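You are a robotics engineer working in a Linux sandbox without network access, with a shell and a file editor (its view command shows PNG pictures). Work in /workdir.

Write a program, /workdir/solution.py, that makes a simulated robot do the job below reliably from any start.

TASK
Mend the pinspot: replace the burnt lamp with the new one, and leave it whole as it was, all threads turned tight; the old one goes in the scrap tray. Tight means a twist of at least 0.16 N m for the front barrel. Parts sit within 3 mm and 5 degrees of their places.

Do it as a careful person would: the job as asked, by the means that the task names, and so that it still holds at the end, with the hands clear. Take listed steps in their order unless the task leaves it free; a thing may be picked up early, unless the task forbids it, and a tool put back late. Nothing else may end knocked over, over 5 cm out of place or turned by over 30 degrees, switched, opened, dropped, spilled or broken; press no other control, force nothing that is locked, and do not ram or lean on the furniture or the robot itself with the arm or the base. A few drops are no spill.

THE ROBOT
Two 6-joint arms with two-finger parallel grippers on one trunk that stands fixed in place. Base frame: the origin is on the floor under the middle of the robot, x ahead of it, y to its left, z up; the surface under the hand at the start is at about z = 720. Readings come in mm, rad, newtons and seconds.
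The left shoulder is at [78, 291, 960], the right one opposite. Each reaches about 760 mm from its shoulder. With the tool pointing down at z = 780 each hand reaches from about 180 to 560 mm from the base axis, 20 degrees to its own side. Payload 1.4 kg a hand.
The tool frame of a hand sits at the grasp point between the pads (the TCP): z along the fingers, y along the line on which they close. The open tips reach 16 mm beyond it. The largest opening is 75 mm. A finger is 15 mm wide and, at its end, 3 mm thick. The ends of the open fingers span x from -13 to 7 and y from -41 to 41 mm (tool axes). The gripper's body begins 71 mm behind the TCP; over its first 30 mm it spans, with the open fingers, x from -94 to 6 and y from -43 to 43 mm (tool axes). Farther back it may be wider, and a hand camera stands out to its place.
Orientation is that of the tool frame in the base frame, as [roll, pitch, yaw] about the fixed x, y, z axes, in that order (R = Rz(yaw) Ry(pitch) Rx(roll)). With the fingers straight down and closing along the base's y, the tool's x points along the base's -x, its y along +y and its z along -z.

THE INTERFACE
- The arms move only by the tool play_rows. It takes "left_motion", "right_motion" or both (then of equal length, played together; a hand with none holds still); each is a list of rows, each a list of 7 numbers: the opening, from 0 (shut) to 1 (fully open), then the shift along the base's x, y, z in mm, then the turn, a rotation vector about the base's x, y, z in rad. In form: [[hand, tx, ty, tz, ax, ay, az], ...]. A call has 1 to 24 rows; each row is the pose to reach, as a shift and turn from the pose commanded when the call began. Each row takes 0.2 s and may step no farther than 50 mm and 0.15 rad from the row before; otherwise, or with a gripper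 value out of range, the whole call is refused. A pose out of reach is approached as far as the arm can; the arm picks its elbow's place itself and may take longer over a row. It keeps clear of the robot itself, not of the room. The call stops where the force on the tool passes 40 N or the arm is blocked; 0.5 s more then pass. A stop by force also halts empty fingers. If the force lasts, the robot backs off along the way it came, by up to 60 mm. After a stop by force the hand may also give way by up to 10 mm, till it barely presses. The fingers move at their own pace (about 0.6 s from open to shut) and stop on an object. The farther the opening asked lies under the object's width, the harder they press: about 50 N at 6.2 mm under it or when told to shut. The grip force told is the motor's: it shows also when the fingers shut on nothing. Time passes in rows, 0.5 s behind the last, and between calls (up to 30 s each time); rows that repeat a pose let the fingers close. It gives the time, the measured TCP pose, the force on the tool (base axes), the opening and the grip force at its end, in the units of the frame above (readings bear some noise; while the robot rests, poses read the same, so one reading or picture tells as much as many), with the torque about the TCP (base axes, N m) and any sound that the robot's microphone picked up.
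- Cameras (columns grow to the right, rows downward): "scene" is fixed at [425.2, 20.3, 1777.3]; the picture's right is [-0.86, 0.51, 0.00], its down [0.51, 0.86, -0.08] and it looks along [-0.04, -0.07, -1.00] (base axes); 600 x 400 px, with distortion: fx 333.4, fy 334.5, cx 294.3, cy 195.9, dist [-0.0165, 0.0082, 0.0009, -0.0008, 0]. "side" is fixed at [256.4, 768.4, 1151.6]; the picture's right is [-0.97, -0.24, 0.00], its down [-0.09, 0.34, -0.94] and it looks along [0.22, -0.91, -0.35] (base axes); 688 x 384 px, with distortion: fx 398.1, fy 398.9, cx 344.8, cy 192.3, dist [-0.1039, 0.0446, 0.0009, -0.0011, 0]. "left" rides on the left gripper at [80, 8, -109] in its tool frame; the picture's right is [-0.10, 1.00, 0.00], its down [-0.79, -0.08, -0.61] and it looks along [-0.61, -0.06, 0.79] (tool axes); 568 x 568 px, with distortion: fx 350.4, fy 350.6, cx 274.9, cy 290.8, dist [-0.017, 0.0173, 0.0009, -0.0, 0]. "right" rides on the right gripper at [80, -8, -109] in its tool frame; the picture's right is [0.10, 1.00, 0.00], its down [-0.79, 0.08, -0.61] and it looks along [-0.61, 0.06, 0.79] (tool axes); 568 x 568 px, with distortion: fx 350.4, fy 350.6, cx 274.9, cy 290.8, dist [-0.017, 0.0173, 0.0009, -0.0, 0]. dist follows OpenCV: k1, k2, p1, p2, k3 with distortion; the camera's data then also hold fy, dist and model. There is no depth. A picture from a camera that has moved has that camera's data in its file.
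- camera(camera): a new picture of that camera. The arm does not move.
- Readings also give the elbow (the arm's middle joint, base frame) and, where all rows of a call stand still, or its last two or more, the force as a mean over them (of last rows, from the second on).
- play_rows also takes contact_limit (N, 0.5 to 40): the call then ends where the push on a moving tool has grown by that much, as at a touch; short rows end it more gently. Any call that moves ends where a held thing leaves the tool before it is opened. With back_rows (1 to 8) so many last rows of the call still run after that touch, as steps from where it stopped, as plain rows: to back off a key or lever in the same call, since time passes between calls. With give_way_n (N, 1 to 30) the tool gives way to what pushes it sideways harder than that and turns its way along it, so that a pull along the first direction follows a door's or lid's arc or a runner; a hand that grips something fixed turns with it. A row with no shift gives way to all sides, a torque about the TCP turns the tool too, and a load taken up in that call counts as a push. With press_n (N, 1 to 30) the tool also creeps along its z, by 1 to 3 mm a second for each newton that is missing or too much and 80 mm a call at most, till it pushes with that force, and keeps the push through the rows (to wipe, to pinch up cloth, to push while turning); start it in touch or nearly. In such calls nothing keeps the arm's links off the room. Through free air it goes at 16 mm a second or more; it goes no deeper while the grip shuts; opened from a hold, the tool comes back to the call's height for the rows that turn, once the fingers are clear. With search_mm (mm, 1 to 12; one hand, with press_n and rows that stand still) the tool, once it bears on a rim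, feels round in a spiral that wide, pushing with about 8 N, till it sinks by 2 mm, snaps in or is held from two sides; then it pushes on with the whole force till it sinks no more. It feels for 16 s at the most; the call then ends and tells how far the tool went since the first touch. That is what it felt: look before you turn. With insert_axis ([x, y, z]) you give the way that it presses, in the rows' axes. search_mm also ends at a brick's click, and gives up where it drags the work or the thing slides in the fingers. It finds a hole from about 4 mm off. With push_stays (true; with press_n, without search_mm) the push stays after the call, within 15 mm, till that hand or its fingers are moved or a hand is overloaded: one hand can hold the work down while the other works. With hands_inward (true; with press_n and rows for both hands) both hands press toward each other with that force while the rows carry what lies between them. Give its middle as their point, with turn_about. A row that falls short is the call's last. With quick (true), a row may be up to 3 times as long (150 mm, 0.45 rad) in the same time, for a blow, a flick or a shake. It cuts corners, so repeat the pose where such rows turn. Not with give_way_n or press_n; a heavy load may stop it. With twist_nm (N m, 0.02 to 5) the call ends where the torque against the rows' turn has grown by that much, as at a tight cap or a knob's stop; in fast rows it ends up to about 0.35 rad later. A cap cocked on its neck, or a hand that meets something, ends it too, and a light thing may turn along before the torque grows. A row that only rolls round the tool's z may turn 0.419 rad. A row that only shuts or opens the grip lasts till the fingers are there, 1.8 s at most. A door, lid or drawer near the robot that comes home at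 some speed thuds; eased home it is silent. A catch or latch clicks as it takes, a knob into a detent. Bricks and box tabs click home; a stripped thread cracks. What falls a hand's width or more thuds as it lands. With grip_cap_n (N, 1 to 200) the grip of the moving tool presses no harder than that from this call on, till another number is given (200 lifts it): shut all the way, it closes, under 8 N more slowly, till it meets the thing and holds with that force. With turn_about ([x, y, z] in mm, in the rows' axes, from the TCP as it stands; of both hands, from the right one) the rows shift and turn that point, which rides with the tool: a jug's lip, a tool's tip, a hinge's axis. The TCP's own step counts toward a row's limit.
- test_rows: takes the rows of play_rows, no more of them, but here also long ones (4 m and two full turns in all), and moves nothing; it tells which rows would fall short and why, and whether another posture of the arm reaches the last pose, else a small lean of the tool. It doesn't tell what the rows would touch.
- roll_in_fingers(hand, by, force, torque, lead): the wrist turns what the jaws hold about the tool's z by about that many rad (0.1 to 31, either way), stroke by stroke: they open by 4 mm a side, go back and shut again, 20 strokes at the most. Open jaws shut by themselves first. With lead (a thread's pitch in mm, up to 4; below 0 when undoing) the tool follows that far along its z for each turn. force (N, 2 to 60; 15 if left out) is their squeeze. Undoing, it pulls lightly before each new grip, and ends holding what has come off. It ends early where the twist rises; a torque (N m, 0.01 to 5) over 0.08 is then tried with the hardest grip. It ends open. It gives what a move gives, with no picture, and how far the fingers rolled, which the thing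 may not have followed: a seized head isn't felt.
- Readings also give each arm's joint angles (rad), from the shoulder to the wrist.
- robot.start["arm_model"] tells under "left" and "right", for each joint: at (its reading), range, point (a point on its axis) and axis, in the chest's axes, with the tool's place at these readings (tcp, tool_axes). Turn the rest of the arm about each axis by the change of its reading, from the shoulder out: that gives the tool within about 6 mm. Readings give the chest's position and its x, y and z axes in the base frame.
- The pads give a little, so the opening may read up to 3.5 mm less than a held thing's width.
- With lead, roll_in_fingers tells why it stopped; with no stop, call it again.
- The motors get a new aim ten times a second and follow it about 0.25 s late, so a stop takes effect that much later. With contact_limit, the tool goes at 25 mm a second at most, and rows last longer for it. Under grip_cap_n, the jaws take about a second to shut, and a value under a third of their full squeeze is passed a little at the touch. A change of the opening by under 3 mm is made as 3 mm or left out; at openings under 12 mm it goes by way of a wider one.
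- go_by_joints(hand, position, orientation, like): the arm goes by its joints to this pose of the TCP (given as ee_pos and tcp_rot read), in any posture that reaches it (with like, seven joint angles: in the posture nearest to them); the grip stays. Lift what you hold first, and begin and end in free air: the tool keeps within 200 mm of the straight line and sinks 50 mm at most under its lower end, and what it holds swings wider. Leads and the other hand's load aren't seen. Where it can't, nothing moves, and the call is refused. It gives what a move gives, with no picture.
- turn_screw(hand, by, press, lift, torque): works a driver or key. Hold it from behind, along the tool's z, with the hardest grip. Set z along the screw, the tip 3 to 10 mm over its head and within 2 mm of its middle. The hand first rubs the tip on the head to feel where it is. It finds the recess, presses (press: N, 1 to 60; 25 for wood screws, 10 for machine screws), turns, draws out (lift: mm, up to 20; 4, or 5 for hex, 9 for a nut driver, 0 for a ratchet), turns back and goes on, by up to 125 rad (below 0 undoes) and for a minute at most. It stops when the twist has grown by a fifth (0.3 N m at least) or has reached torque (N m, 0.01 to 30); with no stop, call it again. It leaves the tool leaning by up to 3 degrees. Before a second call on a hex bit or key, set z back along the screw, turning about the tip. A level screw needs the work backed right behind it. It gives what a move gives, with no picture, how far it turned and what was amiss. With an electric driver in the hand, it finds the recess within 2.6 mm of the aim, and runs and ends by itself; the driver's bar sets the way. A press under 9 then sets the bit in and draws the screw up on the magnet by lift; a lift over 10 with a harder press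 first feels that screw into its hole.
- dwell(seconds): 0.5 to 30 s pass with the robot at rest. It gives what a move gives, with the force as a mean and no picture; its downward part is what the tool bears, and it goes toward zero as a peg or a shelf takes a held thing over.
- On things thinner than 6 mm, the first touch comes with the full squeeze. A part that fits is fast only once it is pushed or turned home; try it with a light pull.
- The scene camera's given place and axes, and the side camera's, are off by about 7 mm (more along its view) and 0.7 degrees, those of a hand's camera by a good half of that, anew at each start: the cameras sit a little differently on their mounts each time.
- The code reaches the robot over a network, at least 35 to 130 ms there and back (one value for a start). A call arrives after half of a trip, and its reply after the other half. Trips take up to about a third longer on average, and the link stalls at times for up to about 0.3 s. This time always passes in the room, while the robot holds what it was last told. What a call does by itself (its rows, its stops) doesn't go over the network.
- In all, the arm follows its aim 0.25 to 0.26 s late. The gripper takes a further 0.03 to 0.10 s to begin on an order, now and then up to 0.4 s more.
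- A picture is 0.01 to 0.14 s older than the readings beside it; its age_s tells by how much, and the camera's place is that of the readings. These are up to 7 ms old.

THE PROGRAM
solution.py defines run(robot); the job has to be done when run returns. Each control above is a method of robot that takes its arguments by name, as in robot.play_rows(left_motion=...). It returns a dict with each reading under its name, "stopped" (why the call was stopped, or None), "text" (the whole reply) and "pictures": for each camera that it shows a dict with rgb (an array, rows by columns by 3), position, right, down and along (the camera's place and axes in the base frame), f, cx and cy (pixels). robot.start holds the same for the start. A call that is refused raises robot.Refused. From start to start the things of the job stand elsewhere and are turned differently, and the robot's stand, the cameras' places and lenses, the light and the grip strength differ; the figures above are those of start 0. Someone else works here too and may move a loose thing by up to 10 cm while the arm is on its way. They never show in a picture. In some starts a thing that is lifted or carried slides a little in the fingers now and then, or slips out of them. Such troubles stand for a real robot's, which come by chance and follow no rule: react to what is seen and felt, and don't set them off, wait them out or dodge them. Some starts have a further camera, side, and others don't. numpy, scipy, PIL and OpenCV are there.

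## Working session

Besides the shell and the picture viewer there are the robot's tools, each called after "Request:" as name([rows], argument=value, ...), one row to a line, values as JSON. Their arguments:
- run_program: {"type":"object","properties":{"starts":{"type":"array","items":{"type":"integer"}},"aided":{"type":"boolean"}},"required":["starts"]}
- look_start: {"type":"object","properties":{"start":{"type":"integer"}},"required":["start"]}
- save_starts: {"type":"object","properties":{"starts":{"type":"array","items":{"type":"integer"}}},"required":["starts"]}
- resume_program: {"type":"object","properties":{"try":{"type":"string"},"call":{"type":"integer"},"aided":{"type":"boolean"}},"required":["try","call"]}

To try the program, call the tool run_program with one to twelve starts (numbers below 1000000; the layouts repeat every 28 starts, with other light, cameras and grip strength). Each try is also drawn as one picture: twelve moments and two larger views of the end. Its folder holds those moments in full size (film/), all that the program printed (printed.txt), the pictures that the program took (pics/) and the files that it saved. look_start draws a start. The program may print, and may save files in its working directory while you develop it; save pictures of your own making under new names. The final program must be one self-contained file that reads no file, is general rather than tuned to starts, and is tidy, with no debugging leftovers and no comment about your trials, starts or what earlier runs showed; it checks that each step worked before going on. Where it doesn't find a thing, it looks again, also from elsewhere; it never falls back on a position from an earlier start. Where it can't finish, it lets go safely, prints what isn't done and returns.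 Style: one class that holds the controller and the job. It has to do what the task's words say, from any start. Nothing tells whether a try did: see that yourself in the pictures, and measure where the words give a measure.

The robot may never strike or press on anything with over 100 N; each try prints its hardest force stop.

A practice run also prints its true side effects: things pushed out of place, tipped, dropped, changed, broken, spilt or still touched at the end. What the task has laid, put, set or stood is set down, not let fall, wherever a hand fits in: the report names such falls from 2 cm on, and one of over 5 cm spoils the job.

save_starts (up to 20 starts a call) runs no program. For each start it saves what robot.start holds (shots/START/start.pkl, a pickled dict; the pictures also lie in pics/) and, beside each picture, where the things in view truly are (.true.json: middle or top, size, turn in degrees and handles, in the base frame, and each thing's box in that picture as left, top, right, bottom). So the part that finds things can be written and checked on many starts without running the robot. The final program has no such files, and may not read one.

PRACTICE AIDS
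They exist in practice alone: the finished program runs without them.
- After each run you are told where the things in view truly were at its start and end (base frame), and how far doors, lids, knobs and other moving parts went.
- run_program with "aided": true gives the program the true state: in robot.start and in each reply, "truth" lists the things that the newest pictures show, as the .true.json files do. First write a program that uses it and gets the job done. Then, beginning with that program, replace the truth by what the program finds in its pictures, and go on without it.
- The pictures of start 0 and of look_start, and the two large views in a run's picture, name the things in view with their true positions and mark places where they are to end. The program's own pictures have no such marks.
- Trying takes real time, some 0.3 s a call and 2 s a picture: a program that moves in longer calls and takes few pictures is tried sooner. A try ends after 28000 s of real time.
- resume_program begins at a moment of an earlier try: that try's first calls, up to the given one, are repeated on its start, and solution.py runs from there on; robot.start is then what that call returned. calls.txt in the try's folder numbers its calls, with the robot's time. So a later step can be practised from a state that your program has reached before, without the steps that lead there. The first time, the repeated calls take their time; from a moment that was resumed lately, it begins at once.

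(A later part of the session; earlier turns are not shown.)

Request:
run_program(starts=[180,181,182,183,184,185,186,187,188,189,190,191])

```text
start 180: the program ran to its end; ended at 619 s after 290 calls; force stops 0; side effects: none; picture: runs/086_start180/film.png
truly, at the start (base frame, mm): amber filter lens middle [505.0, 30.0, 848.0], turned -90.0 degrees; new lamp middle [619.0, 159.0, 733.0], turned -23.0 degrees; front barrel middle [505.0, 30.0, 826.0], turned -90.0 degrees; scrap tray top [525.0, -307.0, 724.0], turned -82.0 degrees; pinspot body middle [505.0, 30.0, 758.0], turned -90.0 degrees; lamp block middle [513.0, 312.0, 729.0], turned -102.0 degrees; scrap tray middle [525.0, -307.0, 736.0], turned -82.0 degrees
truly, at the end (base frame, mm): lens tube middle [370.0, -42.0, 747.0], turned -88.0 degrees; amber filter lens middle [370.0, -42.0, 778.0], turned -86.0 degrees; new lamp middle [619.0, 159.0, 733.0], turned -23.0 degrees; front barrel middle [436.0, -124.0, 766.0], turned -153.0 degrees; burnt lamp middle [551.0, 75.0, 756.0], turned 18.0 degrees; scrap tray top [525.0, -307.0, 724.0], turned -82.0 degrees; lamp block middle [513.0, 312.0, 729.0], turned -102.0 degrees; scrap tray middle [525.0, -307.0, 736.0], turned -82.0 degrees
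Setback: the right arm was stopped in row 8 (right hand): the held thing left the tool; the commanded pose is now the measured one.
Setback: the fingers did not close on the burnt lamp.
Setback: the burnt lamp is nowhere in sight.
Setback: the right hand finds no way to grip the burnt lamp.
Setback: the right hand finds no way to grip the burnt lamp.
Setback: the right hand finds no way to grip the burnt lamp.
Setback: the right hand finds no way to grip the burnt lamp.
Setback: the right hand finds no way to grip the burnt lamp.
Setback: the right hand finds no way to grip the burnt lamp.
Setback: the right hand finds no way to grip the burnt lamp.
Setback: the right hand finds no way to grip the burnt lamp.
Setback: the right hand finds no way to grip the burnt lamp.
Setback: the right hand finds no way to grip the burnt lamp.
Setback: the right hand finds no way to grip the burnt lamp.
Setback: the right hand finds no way to grip the burnt lamp.
Setback: the right hand finds no way to grip the burnt lamp.
Not done: scrapping it, plugging the new lamp in, putting tube and lens back, screwing the front barrel on tight.

start 181: the program ran to its end; ended at 981 s after 456 calls; force stops 0; side effects: none; picture: runs/086_start181/film.png
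truly, at the start (base frame, mm): amber filter lens middle [505.0, -70.0, 848.0], turned -90.0 degrees; new lamp middle [377.0, 82.0, 734.0], turned -5.0 degrees; front barrel middle [505.0, -70.0, 826.0], turned -90.0 degrees; scrap tray top [450.0, -357.0, 724.0], turned -88.0 degrees; scrap tray middle [450.0, -357.0, 736.0], turned -88.0 degrees; pinspot body middle [505.0, -70.0, 758.0], turned -90.0 degrees
truly, at the end (base frame, mm): lens tube middle [506.0, -69.0, 817.0], turned -91.0 degrees; amber filter lens middle [505.0, -69.0, 848.0], turned -89.0 degrees; new lamp middle [505.0, -70.0, 804.0], turned 131.0 degrees; front barrel middle [505.0, -70.0, 826.0], turned -70.0 degrees; burnt lamp middle [452.0, -356.0, 738.0], turned -176.0 degrees; scrap tray top [450.0, -357.0, 724.0], turned -88.0 degrees; scrap tray middle [450.0, -357.0, 736.0], turned -88.0 degrees
The pinspot is mended.

start 182: the program ran to its end; ended at 906 s after 450 calls; force stops 0; side effects: none; picture: runs/086_start182/film.png
truly, at the start (base frame, mm): amber filter lens middle [405.0, 30.0, 848.0], turned -90.0 degrees; new lamp middle [407.0, 350.0, 733.0], turned 129.0 degrees; front barrel middle [405.0, 30.0, 826.0], turned -90.0 degrees; scrap tray top [347.0, -256.0, 724.0], turned -100.0 degrees; lamp block middle [330.0, 243.0, 729.0], turned -114.0 degrees; scrap tray middle [347.0, -256.0, 736.0], turned -100.0 degrees; pinspot body middle [405.0, 30.0, 758.0], turned -90.0 degrees; pinspot leaflet middle [683.0, -55.0, 853.0], turned -95.0 degrees
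truly, at the end (base frame, mm): lens tube middle [404.0, 30.0, 817.0], turned -91.0 degrees; amber filter lens middle [404.0, 30.0, 848.0], turned -90.0 degrees; new lamp middle [405.0, 30.0, 804.0], turned 141.0 degrees; front barrel middle [405.0, 30.0, 826.0], turned -77.0 degrees; burnt lamp middle [343.0, -258.0, 738.0], turned -109.0 degrees; scrap tray top [347.0, -256.0, 724.0], turned -100.0 degrees; lamp block middle [330.0, 243.0, 729.0], turned -114.0 degrees; scrap tray middle [347.0, -256.0, 736.0], turned -100.0 degrees; pinspot body middle [405.0, 30.0, 758.0], turned -90.0 degrees
The pinspot is mended.

start 183: the program ran to its end; ended at 983 s after 465 calls; force stops 0; side effects: none; picture: runs/086_start183/film.png
truly, at the start (base frame, mm): amber filter lens middle [505.0, 30.0, 848.0], turned -90.0 degrees; new lamp middle [525.0, 167.0, 734.0], turned 132.0 degrees; front barrel middle [505.0, 30.0, 826.0], turned -90.0 degrees; scrap tray top [471.0, -205.0, 724.0], turned -105.0 degrees; pinspot body middle [505.0, 30.0, 758.0], turned -90.0 degrees; scrap tray middle [471.0, -205.0, 736.0], turned -105.0 degrees
truly, at the end (base frame, mm): lens tube middle [505.0, 31.0, 817.0], turned -95.0 degrees; amber filter lens middle [504.0, 31.0, 848.0], turned -95.0 degrees; new lamp middle [505.0, 30.0, 804.0], turned 84.0 degrees; front barrel middle [505.0, 30.0, 826.0], turned -68.0 degrees; burnt lamp middle [472.0, -213.0, 738.0], turned -39.0 degrees; scrap tray top [471.0, -205.0, 724.0], turned -105.0 degrees; scrap tray middle [471.0, -205.0, 736.0], turned -105.0 degrees
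The pinspot is mended.

start 184: the program ran to its end; ended at 929 s after 453 calls; force stops 0; side effects: none; picture: runs/086_start184/film.png
truly, at the start (base frame, mm): amber filter lens middle [455.0, -20.0, 848.0], turned -90.0 degrees; new lamp middle [509.0, 201.0, 734.0], turned 162.0 degrees; front barrel middle [455.0, -20.0, 826.0], turned -90.0 degrees; scrap tray top [500.0, -230.0, 724.0], turned -123.0 degrees; pinspot body middle [455.0, -20.0, 758.0], turned -90.0 degrees; scrap tray middle [500.0, -230.0, 736.0], turned -123.0 degrees; lamp block middle [422.0, 317.0, 729.0], turned -90.0 degrees
truly, at the end (base frame, mm): lens tube middle [454.0, -20.0, 817.0], turned -94.0 degrees; amber filter lens middle [454.0, -20.0, 848.0], turned -97.0 degrees; new lamp middle [455.0, -20.0, 804.0], turned 174.0 degrees; front barrel middle [455.0, -20.0, 826.0], turned -69.0 degrees; burnt lamp middle [504.0, -254.0, 738.0], turned -19.0 degrees; scrap tray top [500.0, -230.0, 724.0], turned -123.0 degrees; lamp block middle [422.0, 317.0, 729.0], turned -90.0 degrees; scrap tray middle [500.0, -230.0, 736.0], turned -123.0 degrees
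The pinspot is mended.

start 185: the program ran to its end; ended at 1032 s after 492 calls; force stops 0; side effects: none; picture: runs/086_start185/film.png
truly, at the start (base frame, mm): amber filter lens middle [505.0, 30.0, 848.0], turned -90.0 degrees; new lamp middle [584.0, 153.0, 734.0], turned -142.0 degrees; front barrel middle [505.0, 30.0, 826.0], turned -90.0 degrees; scrap tray top [506.0, -167.0, 724.0], turned -105.0 degrees; pinspot body middle [505.0, 30.0, 758.0], turned -90.0 degrees; scrap tray middle [506.0, -167.0, 736.0], turned -105.0 degrees; lamp block middle [513.0, 337.0, 729.0], turned -72.0 degrees
truly, at the end (base frame, mm): lens tube middle [505.0, 31.0, 817.0], turned -86.0 degrees; amber filter lens middle [504.0, 30.0, 848.0], turned -87.0 degrees; new lamp middle [505.0, 30.0, 804.0], turned 157.0 degrees; front barrel middle [505.0, 30.0, 826.0], turned -90.0 degrees; burnt lamp middle [514.0, -189.0, 738.0], turned -11.0 degrees; scrap tray top [506.0, -167.0, 724.0], turned -105.0 degrees; lamp block middle [513.0, 337.0, 729.0], turned -72.0 degrees; scrap tray middle [506.0, -167.0, 736.0], turned -105.0 degrees
The pinspot is mended.

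start 186: the program ran to its end; ended at 954 s after 446 calls; force stops 0; side effects: none; picture: runs/086_start186/film.png
truly, at the start (base frame, mm): amber filter lens middle [505.0, 30.0, 848.0], turned -90.0 degrees; new lamp middle [458.0, 191.0, 734.0], turned -177.0 degrees; front barrel middle [505.0, 30.0, 826.0], turned -90.0 degrees; scrap tray top [481.0, -217.0, 724.0], turned -99.0 degrees; scrap tray middle [481.0, -217.0, 736.0], turned -99.0 degrees; pinspot body middle [505.0, 30.0, 758.0], turned -90.0 degrees; lamp block middle [582.0, 352.0, 729.0], turned -119.0 degrees
truly, at the end (base frame, mm): lens tube middle [506.0, 30.0, 817.0], turned -89.0 degrees; amber filter lens middle [506.0, 30.0, 848.0], turned -88.0 degrees; new lamp middle [505.0, 30.0, 804.0], turned 116.0 degrees; front barrel middle [505.0, 30.0, 826.0], turned -86.0 degrees; burnt lamp middle [485.0, -231.0, 738.0], turned -15.0 degrees; scrap tray top [481.0, -217.0, 724.0], turned -99.0 degrees; scrap tray middle [481.0, -217.0, 736.0], turned -99.0 degrees; lamp block middle [582.0, 352.0, 729.0], turned -119.0 degrees
The pinspot is mended.

start 187: the program ran to its end; ended at 994 s after 471 calls; force stops 0; side effects: none; picture: runs/086_start187/film.png
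truly, at the start (base frame, mm): amber filter lens middle [505.0, -120.0, 848.0], turned -90.0 degrees; new lamp middle [439.0, 115.0, 734.0], turned -162.0 degrees; front barrel middle [505.0, -120.0, 826.0], turned -90.0 degrees; scrap tray top [448.0, -441.0, 724.0], turned -113.0 degrees; pinspot body middle [505.0, -120.0, 758.0], turned -90.0 degrees; scrap tray middle [448.0, -441.0, 736.0], turned -113.0 degrees
truly, at the end (base frame, mm): amber filter lens middle [506.0, -119.0, 848.0], turned -92.0 degrees; new lamp middle [505.0, -120.0, 804.0], turned 97.0 degrees; front barrel middle [505.0, -120.0, 826.0], turned -75.0 degrees; burnt lamp middle [452.0, -437.0, 738.0], turned 176.0 degrees; scrap tray top [448.0, -441.0, 724.0], turned -113.0 degrees; scrap tray middle [448.0, -441.0, 736.0], turned -113.0 degrees; pinspot body middle [505.0, -120.0, 758.0], turned -90.0 degrees
The pinspot is mended.

start 188: the program ran to its end; ended at 988 s after 474 calls; force stops 0; side effects: none; picture: runs/086_start188/film.png
truly, at the start (base frame, mm): amber filter lens middle [455.0, 80.0, 848.0], turned -90.0 degrees; new lamp middle [492.0, 310.0, 733.0], turned 117.0 degrees; front barrel middle [455.0, 80.0, 826.0], turned -90.0 degrees; scrap tray top [397.0, -220.0, 724.0], turned -98.0 degrees; scrap tray middle [397.0, -220.0, 736.0], turned -98.0 degrees; pinspot body middle [455.0, 80.0, 758.0], turned -90.0 degrees; lamp block middle [490.0, 412.0, 729.0], turned -87.0 degrees; pinspot leaflet middle [673.0, 157.0, 853.0], turned -95.0 degrees
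truly, at the end (base frame, mm): lens tube middle [454.0, 80.0, 817.0], turned -92.0 degrees; amber filter lens middle [454.0, 80.0, 848.0], turned -92.0 degrees; new lamp middle [455.0, 80.0, 804.0], turned 125.0 degrees; front barrel middle [455.0, 80.0, 826.0], turned -151.0 degrees; burnt lamp middle [394.0, -217.0, 738.0], turned 170.0 degrees; scrap tray top [397.0, -220.0, 724.0], turned -98.0 degrees; scrap tray middle [397.0, -220.0, 736.0], turned -98.0 degrees; lamp block middle [490.0, 412.0, 729.0], turned -87.0 degrees; pinspot body middle [455.0, 80.0, 758.0], turned -90.0 degrees
The pinspot is mended.

start 189: the program ran to its end; ended at 1004 s after 487 calls; force stops 0; side effects: none; picture: runs/086_start189/film.png
truly, at the start (base frame, mm): amber filter lens middle [505.0, 30.0, 848.0], turned -90.0 degrees; new lamp middle [406.0, 195.0, 734.0], turned -162.0 degrees; front barrel middle [505.0, 30.0, 826.0], turned -90.0 degrees; scrap tray top [467.0, -158.0, 724.0], turned -114.0 degrees; scrap tray middle [467.0, -158.0, 736.0], turned -114.0 degrees; pinspot body middle [505.0, 30.0, 758.0], turned -90.0 degrees
truly, at the end (base frame, mm): lens tube middle [506.0, 30.0, 817.0], turned -98.0 degrees; amber filter lens middle [506.0, 29.0, 848.0], turned -96.0 degrees; new lamp middle [505.0, 30.0, 804.0], turned -166.0 degrees; front barrel middle [505.0, 30.0, 826.0], turned -55.0 degrees; burnt lamp middle [467.0, -148.0, 738.0], turned -179.0 degrees; scrap tray top [472.0, -156.0, 724.0], turned -112.0 degrees; scrap tray middle [472.0, -156.0, 736.0], turned -112.0 degrees
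The pinspot is mended.

start 190: the program ran to its end; ended at 986 s after 491 calls; force stops 0; side effects: none; picture: runs/086_start190/film.png
truly, at the start (base frame, mm): amber filter lens middle [455.0, 30.0, 848.0], turned -90.0 degrees; new lamp middle [303.0, 311.0, 734.0], turned -118.0 degrees; front barrel middle [455.0, 30.0, 826.0], turned -90.0 degrees; scrap tray top [517.0, -248.0, 724.0], turned -85.0 degrees; lamp block middle [404.0, 207.0, 729.0], turned -101.0 degrees; pinspot body middle [455.0, 30.0, 758.0], turned -90.0 degrees; scrap tray middle [517.0, -248.0, 736.0], turned -85.0 degrees
truly, at the end (base frame, mm): lens tube middle [456.0, 30.0, 817.0], turned -93.0 degrees; amber filter lens middle [456.0, 29.0, 848.0], turned -96.0 degrees; new lamp middle [455.0, 30.0, 804.0], turned 160.0 degrees; front barrel middle [455.0, 30.0, 826.0], turned -106.0 degrees; burnt lamp middle [523.0, -259.0, 738.0], turned -23.0 degrees; scrap tray top [517.0, -248.0, 724.0], turned -85.0 degrees; lamp block middle [404.0, 207.0, 729.0], turned -101.0 degrees; scrap tray middle [517.0, -248.0, 736.0], turned -85.0 degrees
The pinspot is mended.

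start 191: the program ran to its end; ended at 1005 s after 477 calls; force stops 0; side effects: none; picture: runs/086_start191/film.png
truly, at the start (base frame, mm): amber filter lens middle [505.0, 30.0, 848.0], turned -90.0 degrees; new lamp middle [363.0, 112.0, 734.0], turned 174.0 degrees; front barrel middle [505.0, 30.0, 826.0], turned -90.0 degrees; scrap tray top [459.0, -229.0, 724.0], turned -129.0 degrees; scrap tray middle [459.0, -229.0, 736.0], turned -129.0 degrees; pinspot body middle [505.0, 30.0, 758.0], turned -90.0 degrees; lamp block middle [478.0, 349.0, 729.0], turned -78.0 degrees
truly, at the end (base frame, mm): lens tube middle [504.0, 29.0, 817.0], turned -98.0 degrees; amber filter lens middle [504.0, 28.0, 848.0], turned -97.0 degrees; new lamp middle [504.0, 28.0, 804.0], turned 176.0 degrees; front barrel middle [504.0, 28.0, 826.0], turned -134.0 degrees; burnt lamp middle [458.0, -239.0, 738.0], turned -43.0 degrees; scrap tray top [459.0, -229.0, 724.0], turned -129.0 degrees; lamp block middle [478.0, 349.0, 729.0], turned -78.0 degrees; scrap tray middle [459.0, -229.0, 736.0], turned -129.0 degrees
The pinspot is mended.
```

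```bash
cd /workdir; cmp solution.py cand_086.py && echo same; cat runs/086_start180/printed.txt | head -5; tail -n 70 runs/086_start180/calls.txt | cut -c1-170; ls runs/086_start180/pics | tail -30
```

```text
same
Setback: the right arm was stopped in row 8 (right hand): the held thing left the tool; the commanded pose is now the measured one.
Setback: the fingers did not close on the burnt lamp.
Setback: the burnt lamp is nowhere in sight.
Setback: the right hand finds no way to grip the burnt lamp.
Setback: the right hand finds no way to grip the burnt lamp.
221 482.2 s play_rows
222 484.9 s play_rows
223 485.0 s camera
224 488.5 s play_rows
225 488.7 s camera
226 494.6 s play_rows
227 494.7 s camera
228 501.1 s play_rows
229 501.2 s camera
230 507.2 s play_rows
231 507.4 s camera
232 513.6 s play_rows
233 513.7 s camera
234 522.1 s play_rows
235 522.3 s camera
236 528.9 s play_rows
237 529.0 s camera
238 533.2 s play_rows
239 536.1 s play_rows
240 540.9 s play_rows
241 541.0 s camera
242 544.3 s play_rows
243 544.5 s camera
244 551.8 s play_rows
245 551.9 s camera
246 557.9 s play_rows
247 563.7 s play_rows
248 563.9 s camera
249 566.0 s play_rows
250 567.5 s play_rows
251 567.6 s camera
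252 569.7 s play_rows
253 571.2 s play_rows
254 571.3 s camera
255 573.4 s play_rows
256 574.9 s play_rows
257 575.0 s camera
258 577.1 s play_rows
259 578.6 s play_rows
260 578.7 s camera
261 580.8 s play_rows
262 582.3 s play_rows
263 582.4 s camera
264 584.5 s play_rows
265 586.0 s play_rows
266 586.2 s camera
267 588.2 s play_rows
268 589.8 s play_rows
269 589.9 s camera
270 592.0 s play_rows
271 593.5 s play_rows
272 593.6 s camera
273 595.8 s play_rows
274 597.3 s play_rows
275 597.5 s camera
276 599.6 s play_rows
277 601.1 s play_rows
278 601.2 s camera
279 603.3 s play_rows
280 604.8 s play_rows
281 604.9 s camera
282 607.0 s play_rows
283 608.0 s play_rows
284 612.3 s play_rows
285 613.6 s play_rows
286 614.8 s play_rows
287 615.9 s play_rows
288 616.9 s play_rows
289 618.0 s play_rows
290 618.9 s play_rows
282_left.json
282_left.png
284_left.json
284_left.png
286_left.json
286_left.png
290_right.json
290_right.png
293_right.json
293_right.png
296_right.json
296_right.png
299_right.json
299_right.png
302_right.json
302_right.png
305_right.json
305_right.png
308_right.json
308_right.png
312_right.json
312_right.png
315_right.json
315_right.png
318_right.json
318_right.png
321_right.json
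321_right.png
324_right.json
324_right.png
```

View /workdir/runs/086_start180/film.png

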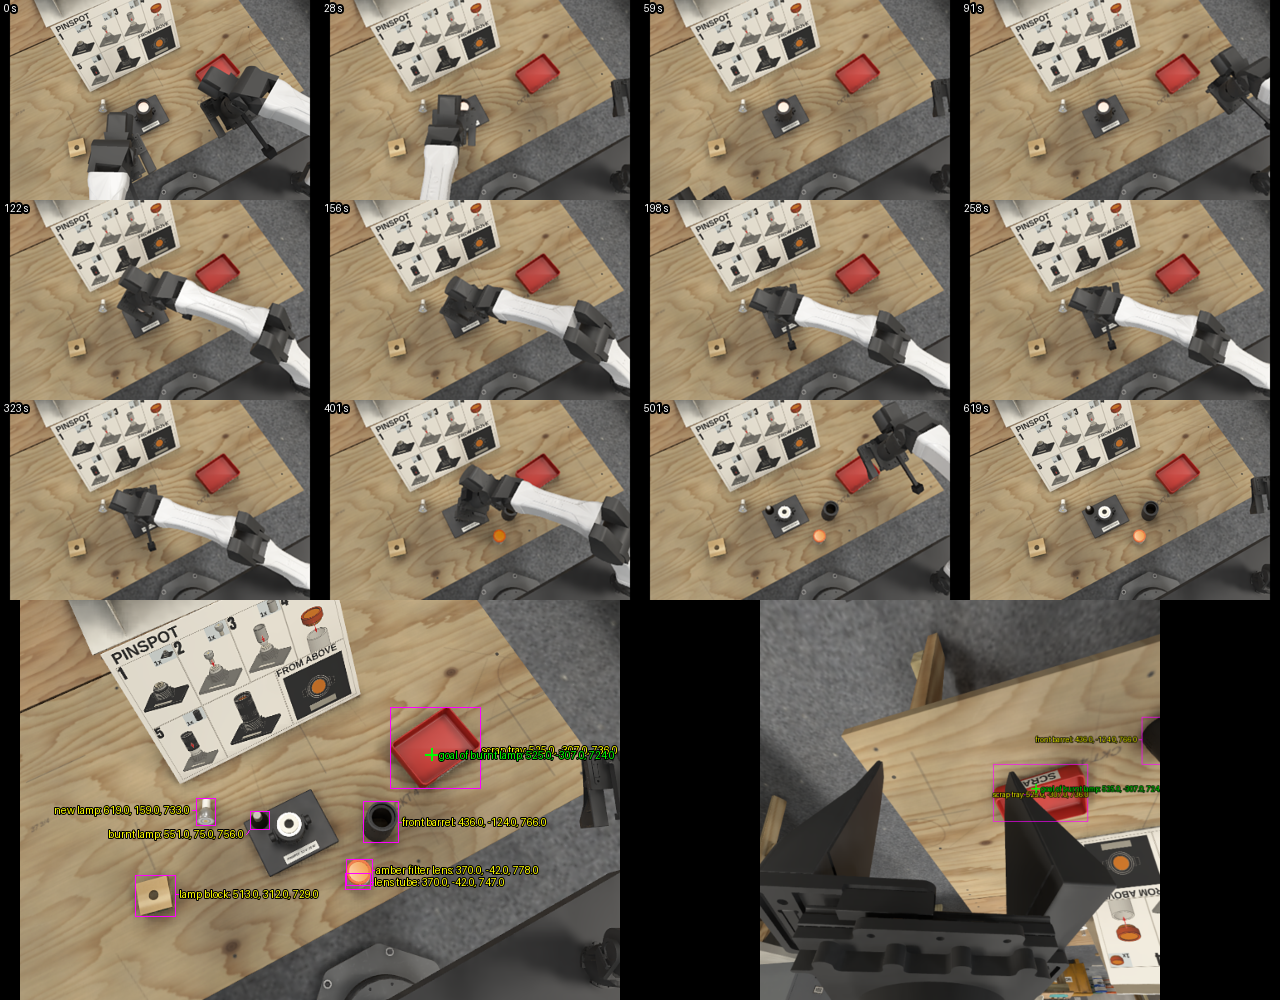

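```bash
cd /workdir; cat t88.py; ls runs/086_start180/pics | grep png | tr '\n' ' ' | tail -c 900; echo; ls runs/086_start180; sed -n 1,130p src/1_geometry.py
```

```text
from dv import *
import sys
ims=[]
for a in sys.argv[2:]:
    run,ns=a.split(':')
    for n in ns.split(','):
        f=glob.glob(f'runs/{run}/pics/{int(n):03d}_*.png')[0]
        im=np.array(Image.open(f).convert('RGB')); im=((im/255.)**.7*255).astype(np.uint8)
        ims.append(label(cv2.resize(im,(int(sys.argv[1]),)*2,interpolation=cv2.INTER_AREA)[::-1,::-1],run[9:]+':'+n))
sheet(ims,1200//int(sys.argv[1]))
36_left.png 039_left.png 041_left.png 044_left.png 046_left.png 049_left.png 053_right.png 056_right.png 058_right.png 061_right.png 063_right.png 066_right.png 068_right.png 071_right.png 073_right.png 076_right.png 078_right.png 081_right.png 083_right.png 086_right.png 088_right.png 091_right.png 104_right.png 112_right.png 119_right.png 128_right.png 136_right.png 144_right.png 152_right.png 162_right.png 171_right.png 181_right.png 192_right.png 194_right.png 201_right.png 203_right.png 210_right.png 212_right.png 218_right.png 221_right.png 250_right.png 252_right.png 262_right.png 264_right.png 266_right.png 269_right.png 271_right.png 273_right.png 275_right.png 278_right.png 282_left.png 284_left.png 286_left.png 290_right.png 293_right.png 296_right.png 299_right.png 302_right.png 305_right.png 308_right.png 312_right.png 315_right.png 318_right.png 321_right.png 324_right.png 
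calls.txt
film
film.png
pics
printed.txt
solution.py
"""Mend the pinspot: open it, change the lamp, close it again.

The motors' readings are off by degrees, so each arm first calibrates its hand camera on its own
fingers and its joints on the pinspot. From then on every part is placed by fitting its outline in
the hand camera's pictures, on the table as well as in the fingers. Lengths are in mm.
"""
from heapq import nlargest
from itertools import chain, product
from operator import itemgetter
from types import SimpleNamespace as Record

import cv2
import numpy as np
from scipy.ndimage import binary_fill_holes, map_coordinates
from scipy.optimize import least_squares
from scipy.spatial.transform import Rotation

DEG = np.pi / 180
X, Y, UP = np.eye(3)
TABLE = 720.0
TIGHT = 0.16  # N m
THREAD = 6 * np.pi  # how far the barrel turns on its thread
STIFFNESS = np.array([80e3, 80e3, 80e3, 10e3, 10e3, 10e3])  # of the joints, in N mm a radian
FORWARD, SIDEWAYS = (0, 25, -25, 50, -50), (-90, 90, -75, 75, -105, 105)  # turns of the hand from the way its arm points
JOINTS = [0, 1, 3, 4, 5, 6]  # the third of the seven readings belongs to no joint


# ---------------------------------------------------------------- rotations and arm kinematics

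def norm(v):
    return np.linalg.norm(v, axis=-1)


def unit(v):
    return v / np.maximum(norm(v), 1e-12)[..., None]


def cross(a, b):
    return a[..., [1, 2, 0]] * b[..., [2, 0, 1]] - a[..., [2, 0, 1]] * b[..., [1, 2, 0]]


def wrap(angle):
    return (angle + np.pi) % (2 * np.pi) - np.pi


def heading(v):
    return np.arctan2(v[1], v[0])


def level(azimuth):
    return np.array([np.cos(azimuth), np.sin(azimuth), 0.0])


def rotation(vector):
    return cv2.Rodrigues(np.asarray(vector, float))[0]


def turn_of(matrix):
    return Rotation.from_matrix(matrix).as_rotvec()


def swing(a, b):
    """The least rotation that takes direction a to direction b."""
    axis = cross(a, b)
    return rotation(unit(axis) * np.arctan2(norm(axis), a @ b))


def leaning(azimuth, lean):
    """Tool axes with the fingers tipped from straight down toward the azimuth, the camera behind."""
    return rotation(UP * azimuth) @ rotation(-Y * lean) @ np.diag([-1.0, 1.0, -1.0])


def forward(arm, q):
    """Tool place, tool axes and Jacobian at these joint angles."""
    R, t, points, axes = np.eye(3), np.zeros(3), np.empty((6, 3)), np.empty((6, 3))
    for i in range(6):
        points[i], axes[i] = R @ arm.points[i] + t, R @ arm.axes[i]
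        R = R @ rotation(arm.axes[i] * (q[i] - arm.rest[i]))
        t = points[i] - R @ arm.points[i]
    p = R @ arm.tcp + t
    return p, R @ arm.frame, np.vstack([cross(axes, p - points).T, axes.T])


def inverse(arm, p, R, q):
    """Joint angles near q that give this pose, or None."""
    scale = np.array([.005] * 3 + [1] * 3)
    for _ in range(30):
        p0, R0, J = forward(arm, q)
        error, J = np.r_[p - p0, turn_of(R @ R0.T)] * scale, J * scale[:, None]
        if norm(error) < 3e-5:
            return q
        step = np.linalg.solve(J.T @ J + 1e-4 * np.eye(6), J.T @ error)
        q = q + step * min(1, .5 / abs(step).max())
        q[2] = max(q[2], .02)
    return None


def true_pose(arm, q):
    p, R, _ = forward(arm, q + arm.offsets)
    return p + arm.shift, R


def leeway(arm, q):
    """How far a posture keeps from the joints' limits, from a straight elbow, and from a wrist bent hard at long reach."""
    return np.r_[q - arm.limits[:, 0], arm.limits[:, 1] - q, q[2] - .42, 1.1 + .35 * q[2] - q[3]]


def posture(arm, p, R, q=None, margin=.04):
    """The joint readings at which the tool truly has this pose, or None if it is out of reach."""
    if any(norm(p - place) < 30 and norm(turn_of(R @ axes.T)) < .3 for place, axes in arm.shunned):
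        return None
    q = inverse(arm, p - arm.shift, R, (arm.rest if q is None else q) + arm.offsets)
    return None if q is None or leeway(arm, q - arm.offsets).min() < margin else q - arm.offsets


def nearest(arm, p, R, q):
    """The posture for this pose; if there is none, one that gives up some of the turn to keep the place."""
    def misfit(q):
        place, axes = true_pose(arm, q)
        return np.r_[place - p, 40 * turn_of(axes @ R.T), 1000 * np.minimum(leeway(arm, q), 0)]
    exact = posture(arm, p, R, q, 0)
    return least_squares(misfit, q, max_nfev=12).x if exact is None else exact


def eased(count):
    """Shares of a move for so many rows, speeding up and slowing down over a few of them."""
    i = np.arange(count) + .5
    speed = np.minimum(np.minimum(i, count - i), 4)
    return np.cumsum(speed) / speed.sum()
```

```bash
cd /workdir; cat src/3_models.py
```

```text
# ---------------------------------------------------------------- the shapes of things

# Corners of a finger in tool axes, y counted outward from its pad.
FINGER = np.array([[5.4, 0, 15.9], [-8, 0, 15.1], [-38.6, .5, -28], [8, 1.6, 13.2], [8.2, 6.3, -14.3],
                   [8.5, 18.8, -44.6], [8.5, 22, -64], [-64, 0, -64], [-64, 22, -64]])
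PALM = np.array([[9, y, z] for y in (-48, 0, 48) for z in (-58, -110)], float)

# Profiles of the round parts, and the heights at which they sit on the pinspot.
LAMP = np.array([[0, 0, 0], [8, 0, 1], [8, 20, 1], [13.4, 26.8, 1], [17.05, 35.8, 1], [17.05, 46.7, 1], [0, 46.7, 0]])
STACK = np.array([[0, 0, 0], [22.7, 0, 1], [22.7, 55.3, 2], [22.7, 67.4, 1], [21.5, 68.6, 1], [0, 68.6, 0]])
TUBE = np.array([[0, 0, 0], [17.6, 0, 2], [22.7, 0, 1], [22.7, 55.3, 1], [17.6, 55.3, 2], [0, 55.3, 0]])
LENS = np.array([[0, 0, 0], [17.2, 0, 2], [17.2, 6.7, 0], [22.5, 6.7, 1], [22.5, 19.2, 1], [21.7, 20, 1], [18, 20, 2], [0, 20, 0]])
BARREL = np.array([[0, 0, 0], [27.4, 0, 1], [28.05, .7, 1], [28.05, 91.3, 1], [27.4, 92, 1], [0, 92, 0]])
SOCKET = np.array([[0, 59, 0], [28, 59, 0], [28, 60, 0], [23, 60, 2], [23, 69.3, 1], [17.4, 69.3, 0], [17.4, 75.6, 1],
                   [8.65, 75.6, 2], [0, 75.6, 0]])
HOUSING = np.array([[0, 12, 0], [31, 12, 0], [31, 59, 0], [0, 59, 0]])
KNOBS = np.array([[x, y, z] for x in (-16, 16) for y in (-47, 47) for z in (12, 52)], float)
SOCKET_TOP = 75.6
LAMP_LIES = 75.5 * DEG  # the tilt of a lamp on its side
RING = np.array([level(angle) for angle in np.arange(24) * np.pi / 12])


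def fingers(opening):
    return [FINGER * [1, side, 1] + Y * side * opening / 2 for side in (-1, 1)]


def finger_edges(opening, origin):
    rows = []
    for side, (tip, heel, root, nail, joint, knuckle, *_) in zip((-1, 1), fingers(opening)):
        rows += [line(nail, joint, Y * side, BRIGHTER, 12), line(joint, knuckle, Y * side, BRIGHTER, 12),
                 line(.7 * tip + .3 * nail, .3 * tip + .7 * nail, UP, BRIGHTER, 3)]
        if opening > 50:
            rows += [line(tip, heel, -Y * side, BRIGHTER, 6), line(heel, root, -Y * side, BRIGHTER, 16)]
    rows = np.vstack(rows)
    rows[:, :3] -= origin + .05 * rows[:, 6:9]
    return lambda eye: rows


def plate_edges(eye):
    """The pinspot's foot plate, with its rounded edges, and the label on it."""
    rows = []
    for out, half, length in ((X, 60, 71), (-X, 60, 71), (Y, 75, 56), (-Y, 75, 56)):
        along = cross(UP, out)
        core = out * (half - 3) + UP * (5 if eye @ out > half else 9.3)
        normal = unit(cross(along, eye - core))
        normal *= np.sign(normal @ out)
        rows.append(line(core + 3 * normal - along * length, core + 3 * normal + along * length, normal, BRIGHTER, 30))
    for x, out in ((-54, -X), (-38, X)):
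        rows.append(line([x, -33, 12.5], [x, 33, 12.5], out, DARKER, 16))
    for out in (Y, -Y):
        rows.append(line(out * 35 + [-52, 0, 12.5], out * 35 + [-40, 0, 12.5], out, DARKER, 6))
    return np.vstack(rows)


def block_edges(eye):
    """The top of the lamp's block, and the hole in it."""
    rows = [line(30 * (out - cross(UP, out)), 30 * (out + cross(UP, out)), out, DARKER, 14) for out in (X, Y, -X, -Y)]
    rows += [line(9 * out - cross(UP, out), 9 * out + cross(UP, out), out, BRIGHTER, 1) for out in RING]
    return np.vstack(rows) + np.r_[0, 0, 18, np.zeros(7)]


def round_edges(profile, sunk=0):
    """The edge model of a round part, less a length at its foot that is out of sight."""
    def model(eye):
        rows = outline(profile, eye, profile[:, 0].max() / 10)
        return rows[rows[:, 2] >= sunk]
    return model


def girth(profile, height):
    return 2 * np.interp(height, profile[1:-1, 1], profile[1:-1, 0])


def round_hull(profile, p, R):
    """Points on the rings of a round part."""
    return p + np.vstack([RING * r + UP * z for r, z, _ in profile[1:-1]]) @ R.T


def round_pieces(profile, p, R):
    """A round part as convex pieces."""
    points = round_hull(profile, p, R)
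    return [points[i:i + 2 * len(RING)] for i in range(0, len(points) - len(RING), len(RING))]


def pinspot_edges(parts):
    """The edge model of the pinspot with these parts on it."""
    def model(eye):
        rows = plate_edges(eye)
        way = rows[:, None, :3] + unit(eye - rows[:, :3])[:, None] * np.arange(0, 120, 4.)[:, None]
        rows = rows[~((way > KNOBS.min(0)) & (way < KNOBS.max(0))).all(2).any(1) & ~hidden(HOUSING, rows[:, :3], eye)]
        rows = np.vstack([rows[~hidden(SOCKET, rows[:, :3], eye)], outline(SOCKET, eye)])
        for part in parts:
            rows = rows[~hidden(part.profile + [.6, part.seat, 0], rows[:, :3], eye)]
            if part.profile is BARREL:
                barrel = outline(BARREL + [0, part.seat, 0], eye, 4)
                barrel[:, 9] = BRIGHTER
                rows = np.vstack([rows[(rows[:, 2] < 20)], barrel[barrel[:, 2] > part.seat + 25]])
        return rows
    return model


def hand_points(opening):
    """Points all over the hand, its camera and its wrist, in tool axes."""
    share = np.linspace(0, 1, 7)[:, None]
    points = [f[a] + share * (f[b] - f[a]) for f in fingers(opening)
              for a, b in ((0, 1), (1, 2), (3, 4), (4, 5), (2, 7), (5, 6), (7, 8))]
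    points.append(lattice(np.eye(3), (52, 48, 20), (13, 12, 20)) + [-44, 0, -86])
    points.append(lattice(np.eye(3), (20, 30, 20), (20, 15, 20)) + [84, 0, -116])
    points.append(lattice(np.eye(3), (45, 45, 50), (22.5, 22.5, 50)) + [0, 0, -170])
    return np.vstack(points)


# ---------------------------------------------------------------- maps of the table

CELL = 3.0
CELLS = np.stack(np.meshgrid(np.arange(90, 900, CELL), np.arange(-690, 690, CELL), indexing="ij"), -1)


def cell_of(points):
    """Column and row of the map's cell under each point."""
    return ((points[..., :2] - CELLS[0, 0]) / CELL)[..., ::-1]


def disc(radius):
    return cv2.getStructuringElement(cv2.MORPH_ELLIPSE, (2 * int(radius / CELL) + 1,) * 2)


def from_above(view, height=TABLE, image=None):
    """The view's colours, or another image of it, laid out on a level plane."""
    points = np.dstack([CELLS, np.full(CELLS.shape[:2], height)])
    laid = pick(np.where(view.blind, UNSEEN, view.colours if image is None else image), project(view, points), UNSEEN)
    steep = norm(CELLS - view.place[:2]) < 3 * (view.place[2] - height)
    return np.where(steep & ((points - view.place) @ view.axes[:, 2] > 30), laid, UNSEEN)


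def ring_mean(values, inner, outer):
    """For each cell, the mean of the values between two distances from it."""
    reach = int(outer / CELL)
    distance = np.hypot(*np.mgrid[-reach:reach + 1, -reach:reach + 1]) * CELL
    ring = (distance >= inner) & (distance <= outer)
    return cv2.filter2D(values.astype(np.float32), -1, ring / ring.sum())


def peaks(merit, least, count, apart):
    """The best cells of a map that lie this far apart."""
    merit = merit.copy()
    for _ in range(count):
        i = np.unravel_index(merit.argmax(), merit.shape)
        if merit[i] > least:
            yield i
        merit[norm(CELLS - CELLS[i]) < apart] = least


def find_rectangles(colours, colour, halves, count):
    """The likeliest places and turns for a rectangle of this colour with wood all round it."""
    evidence = (colours == colour).astype(np.float32) - (colours == WOOD)
    reach = int((norm(np.array(halves)) + 18) / CELL)
    offsets = np.stack(np.mgrid[-reach:reach + 1, -reach:reach + 1], -1) * CELL
    yaws, merits = np.arange(-90, 90, 5) * DEG, []
    for yaw in yaws:
        outside = (abs(offsets @ rotation(UP * yaw)[:2, :2]) - halves).max(-1)
        inner, border = outside < 0, (outside >= 0) & (outside < 15)
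        merits.append(cv2.filter2D(evidence, -1, inner / inner.sum() - border / border.sum()) / 2)
    best, turns = np.max(merits, 0), yaws[np.argmax(merits, 0)]
    return [Record(p=np.r_[CELLS[i], TABLE], R=rotation(UP * turns[i]), score=best[i]) for i in peaks(best, .3, count, min(halves))]


def find_block(view):
    """The lamp's block is as brown as the table: it is told by its dark hole and its edges."""
    grey = from_above(view, TABLE + 18, view.grey)
    seen, light = ring_mean(grey > 0, 0, 26) > .9, np.log(grey + 10)
    fits = [fit_pose([(view, block_edges)], np.r_[CELLS[i], TABLE], rotation(UP * yaw * DEG), trust([4, 4, 1.5], [.5, .5, 10]), (5, 3, 2))
            for i in peaks(seen * (ring_mean(light, 12, 26) - ring_mean(light, 0, 7)) * (ring_mean(from_above(view, TABLE + 18) == WOOD, 0, 26) > .8), .25, 2, 30)
            for yaw in range(0, 90, 15)]
    return max((fit for fit in fits if fit.score > .6 and fit.count > 40), key=lambda fit: fit.score, default=None)


def match_shadow(view, evidence, hulls, reach):
    """How well the bodies' shadow covers a patch of evidence, and at which shift of up to so many pixels."""
    inner = shadow(view, hulls)
    if inner.sum() < 50:
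        return -1.0, np.zeros(2)
    grow = int(2 + np.sqrt(inner.sum()) / 10)
    outer = cv2.dilate(inner.astype(np.uint8), np.ones((2 * grow + 1,) * 2, np.uint8))
    x, y, w, h = cv2.boundingRect(outer)
    inner, border = inner[y:y + h, x:x + w], ((outer > 0) & ~inner)[y:y + h, x:x + w]
    patch = np.pad(evidence, reach)[y:y + h + 2 * reach, x:x + w + 2 * reach]
    merits = cv2.matchTemplate(patch, np.float32(inner / inner.sum() - border / max(border.sum(), 1)), cv2.TM_CCORR) / 2
    _, merit, _, at = cv2.minMaxLoc(merits)
    return merit, np.array(at) - reach


def resting_pose(part, place, azimuth, tilt):
    """The pose of a round part that rests with its middle over this place, its top tilted toward the azimuth."""
    R = rotation(UP * azimuth) @ rotation(Y * tilt)
    return place - np.r_[R[:2, 2] * part.profile[-1, 1] / 2, round_hull(part.profile, 0, R)[:, 2].min()], R


def own_colours(view, part):
    """The pixels that have the part's colours. What a bright rim encloses goes with it."""
    own = np.isin(view.colours, part.colours)
    return own if DARK in part.colours else binary_fill_holes(own)


def evidence_of(view, part):
    """For each pixel: 1 if it has the part's colours, -1 if it shows the table or the tray."""
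    own = own_colours(view, part)
    return ~view.blind * (np.float32(own) - ((view.colours == WOOD) & ~own) - (view.colours == RED))


def coloured_pieces(part, p, R):
    """What shows the colours of a part at this pose. Bare metal that faces sideways mirrors the table instead."""
    if part.profile is STACK or part.profile is TUBE and R[2, 2] > .7:
        return round_pieces(np.maximum(part.profile, [0, 55, 0]), p, R)
    if part.name == "new lamp" and R[2, 2] < -.7:
        return round_pieces(np.minimum(LAMP, [8, 1, 0]), p, R)
    return round_pieces(part.profile, p, R)


def colour_share(view, part, p, R):
    """How much of what is in sight of a part at this pose has its colours."""
    seen = own_colours(view, part)[shadow(view, coloured_pieces(part, p, R)) & ~view.blind]
    return seen.sum() / max(len(seen), 100)


def middle_of(part, pose):
    return pose.p + pose.R[:, 2] * part.profile[-1, 1] / 2


def upended(part, p, R):
    """The pose of a round part with its ends swapped."""
    return p + R[:, 2] * part.profile[-1, 1], R * [1, -1, -1]


def shows_ledge(view, middle, up):
    """Is a standing barrel the right way up? Only its top has a ledge inside, which is lighter than the wall under it.
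    Returns None if the view does not show that wall."""
    ray, ring = unit(middle + up * 46 - view.place), RING @ swing(UP, up).T
    if not -.95 < ray @ up < -.38:
        return None
    far = middle + 20.8 * ring[ring @ unit(ray - up * (ray @ up)) > .4]
    ledge, wall = ([np.median(pick(view.grey, project(view, far + up * height))) for height in heights]
                   for heights in ((38, 36, 34, 32), (32, 30, 28, 26)))
    return bool(max(ledge) > 1.45 * min(wall) + 3)


def fit_resting(view, part, p, R, pinspot):
    """Fit a part that stands or lies on the table, perhaps propped up by the pinspot's plate. Its merit is
    how well edges and colours bear it out."""
    spine, stands = p + np.linspace(.1, .9, 5)[:, None] * part.profile[-1, 1] * R[:, 2], abs(R[2, 2]) > .9
    plate = np.array([60, 75]) + stands * part.profile[:, 0].max()
    prop = 12 * int((abs((spine - pinspot.p) @ pinspot.R[:, :2]) < plate).all(1).any())
    prior = trust([6, 6, 2.5 + prop / 2], [.3 + prop * stands, .3 + prop, 12], rotation(UP * heading(R[:, 2])))
    model = round_edges(part.profile)
    fit = fit_pose([(view, model)], p, R, prior, (9, 6) * bool(prop) + (6, 4, 3, 2, 2))
    fit.edges = min(fit.score, fit.count / .6 / len(model((view.place - fit.p) @ fit.R))) * (-10 < fit.p[2] - p[2] < 10 + prop)
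    colour = match_shadow(view, evidence_of(view, part), coloured_pieces(part, fit.p, fit.R), 0)[0]
    fit.merit = (fit.edges + colour) * (fit.edges > .3 and colour > .3)
    return fit


def find_round(view, part, where, pinspot):
    """Search these cells of the table for a round part, standing or lying: first by colour, then by its edges."""
    evidence, model, found = evidence_of(view, part), round_edges(part.profile), []
    for tilt in part.tilts:
        poses = [resting_pose(part, UP * TABLE, yaw * DEG, tilt) for yaw in range(0, 360, 20 if 0 < tilt < np.pi else 360)]
        patches = [np.vstack(coloured_pieces(part, *pose)) for pose in poses]
        extent, height = np.ptp(patches[0], axis=0), patches[0][:, 2].mean()
        laid, size = from_above(view, height, evidence), extent.max()
        for i in peaks(where * (ring_mean(laid, 0, extent[1] / 2) - ring_mean(laid, .7 * size, .7 * size + 12)), .35, 6, .7 * size):
            place, guesses, outlines = np.r_[CELLS[i], height], [], []
            for (p, R), patch in zip(poses, patches):
                p = p + place - patch.mean(0)
                merit, shift = match_shadow(view, evidence, coloured_pieces(part, p, R), int(size / 2 * view.focal[0] / norm(p - view.place)))
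                guesses.append((merit, p + sight(view, project(view, place) + shift, height) - place, R))
                if PALE in part.colours:  # before a white board, only its edges tell where it is
                    shift, score = best_shift(view, model, p, R, lattice(np.eye(3), (14, 14, 0), (2, 2, 1)))
                    outlines.append((score, p + shift, R))
            guesses = [guess for guess in nlargest(3, guesses, itemgetter(0)) if guess[0] > .35] + nlargest(2, outlines, itemgetter(0))
            found += [fit_resting(view, part, p, R, pinspot) for _, p, R in guesses]
    return [fit for fit in found if fit.merit > .95]
```

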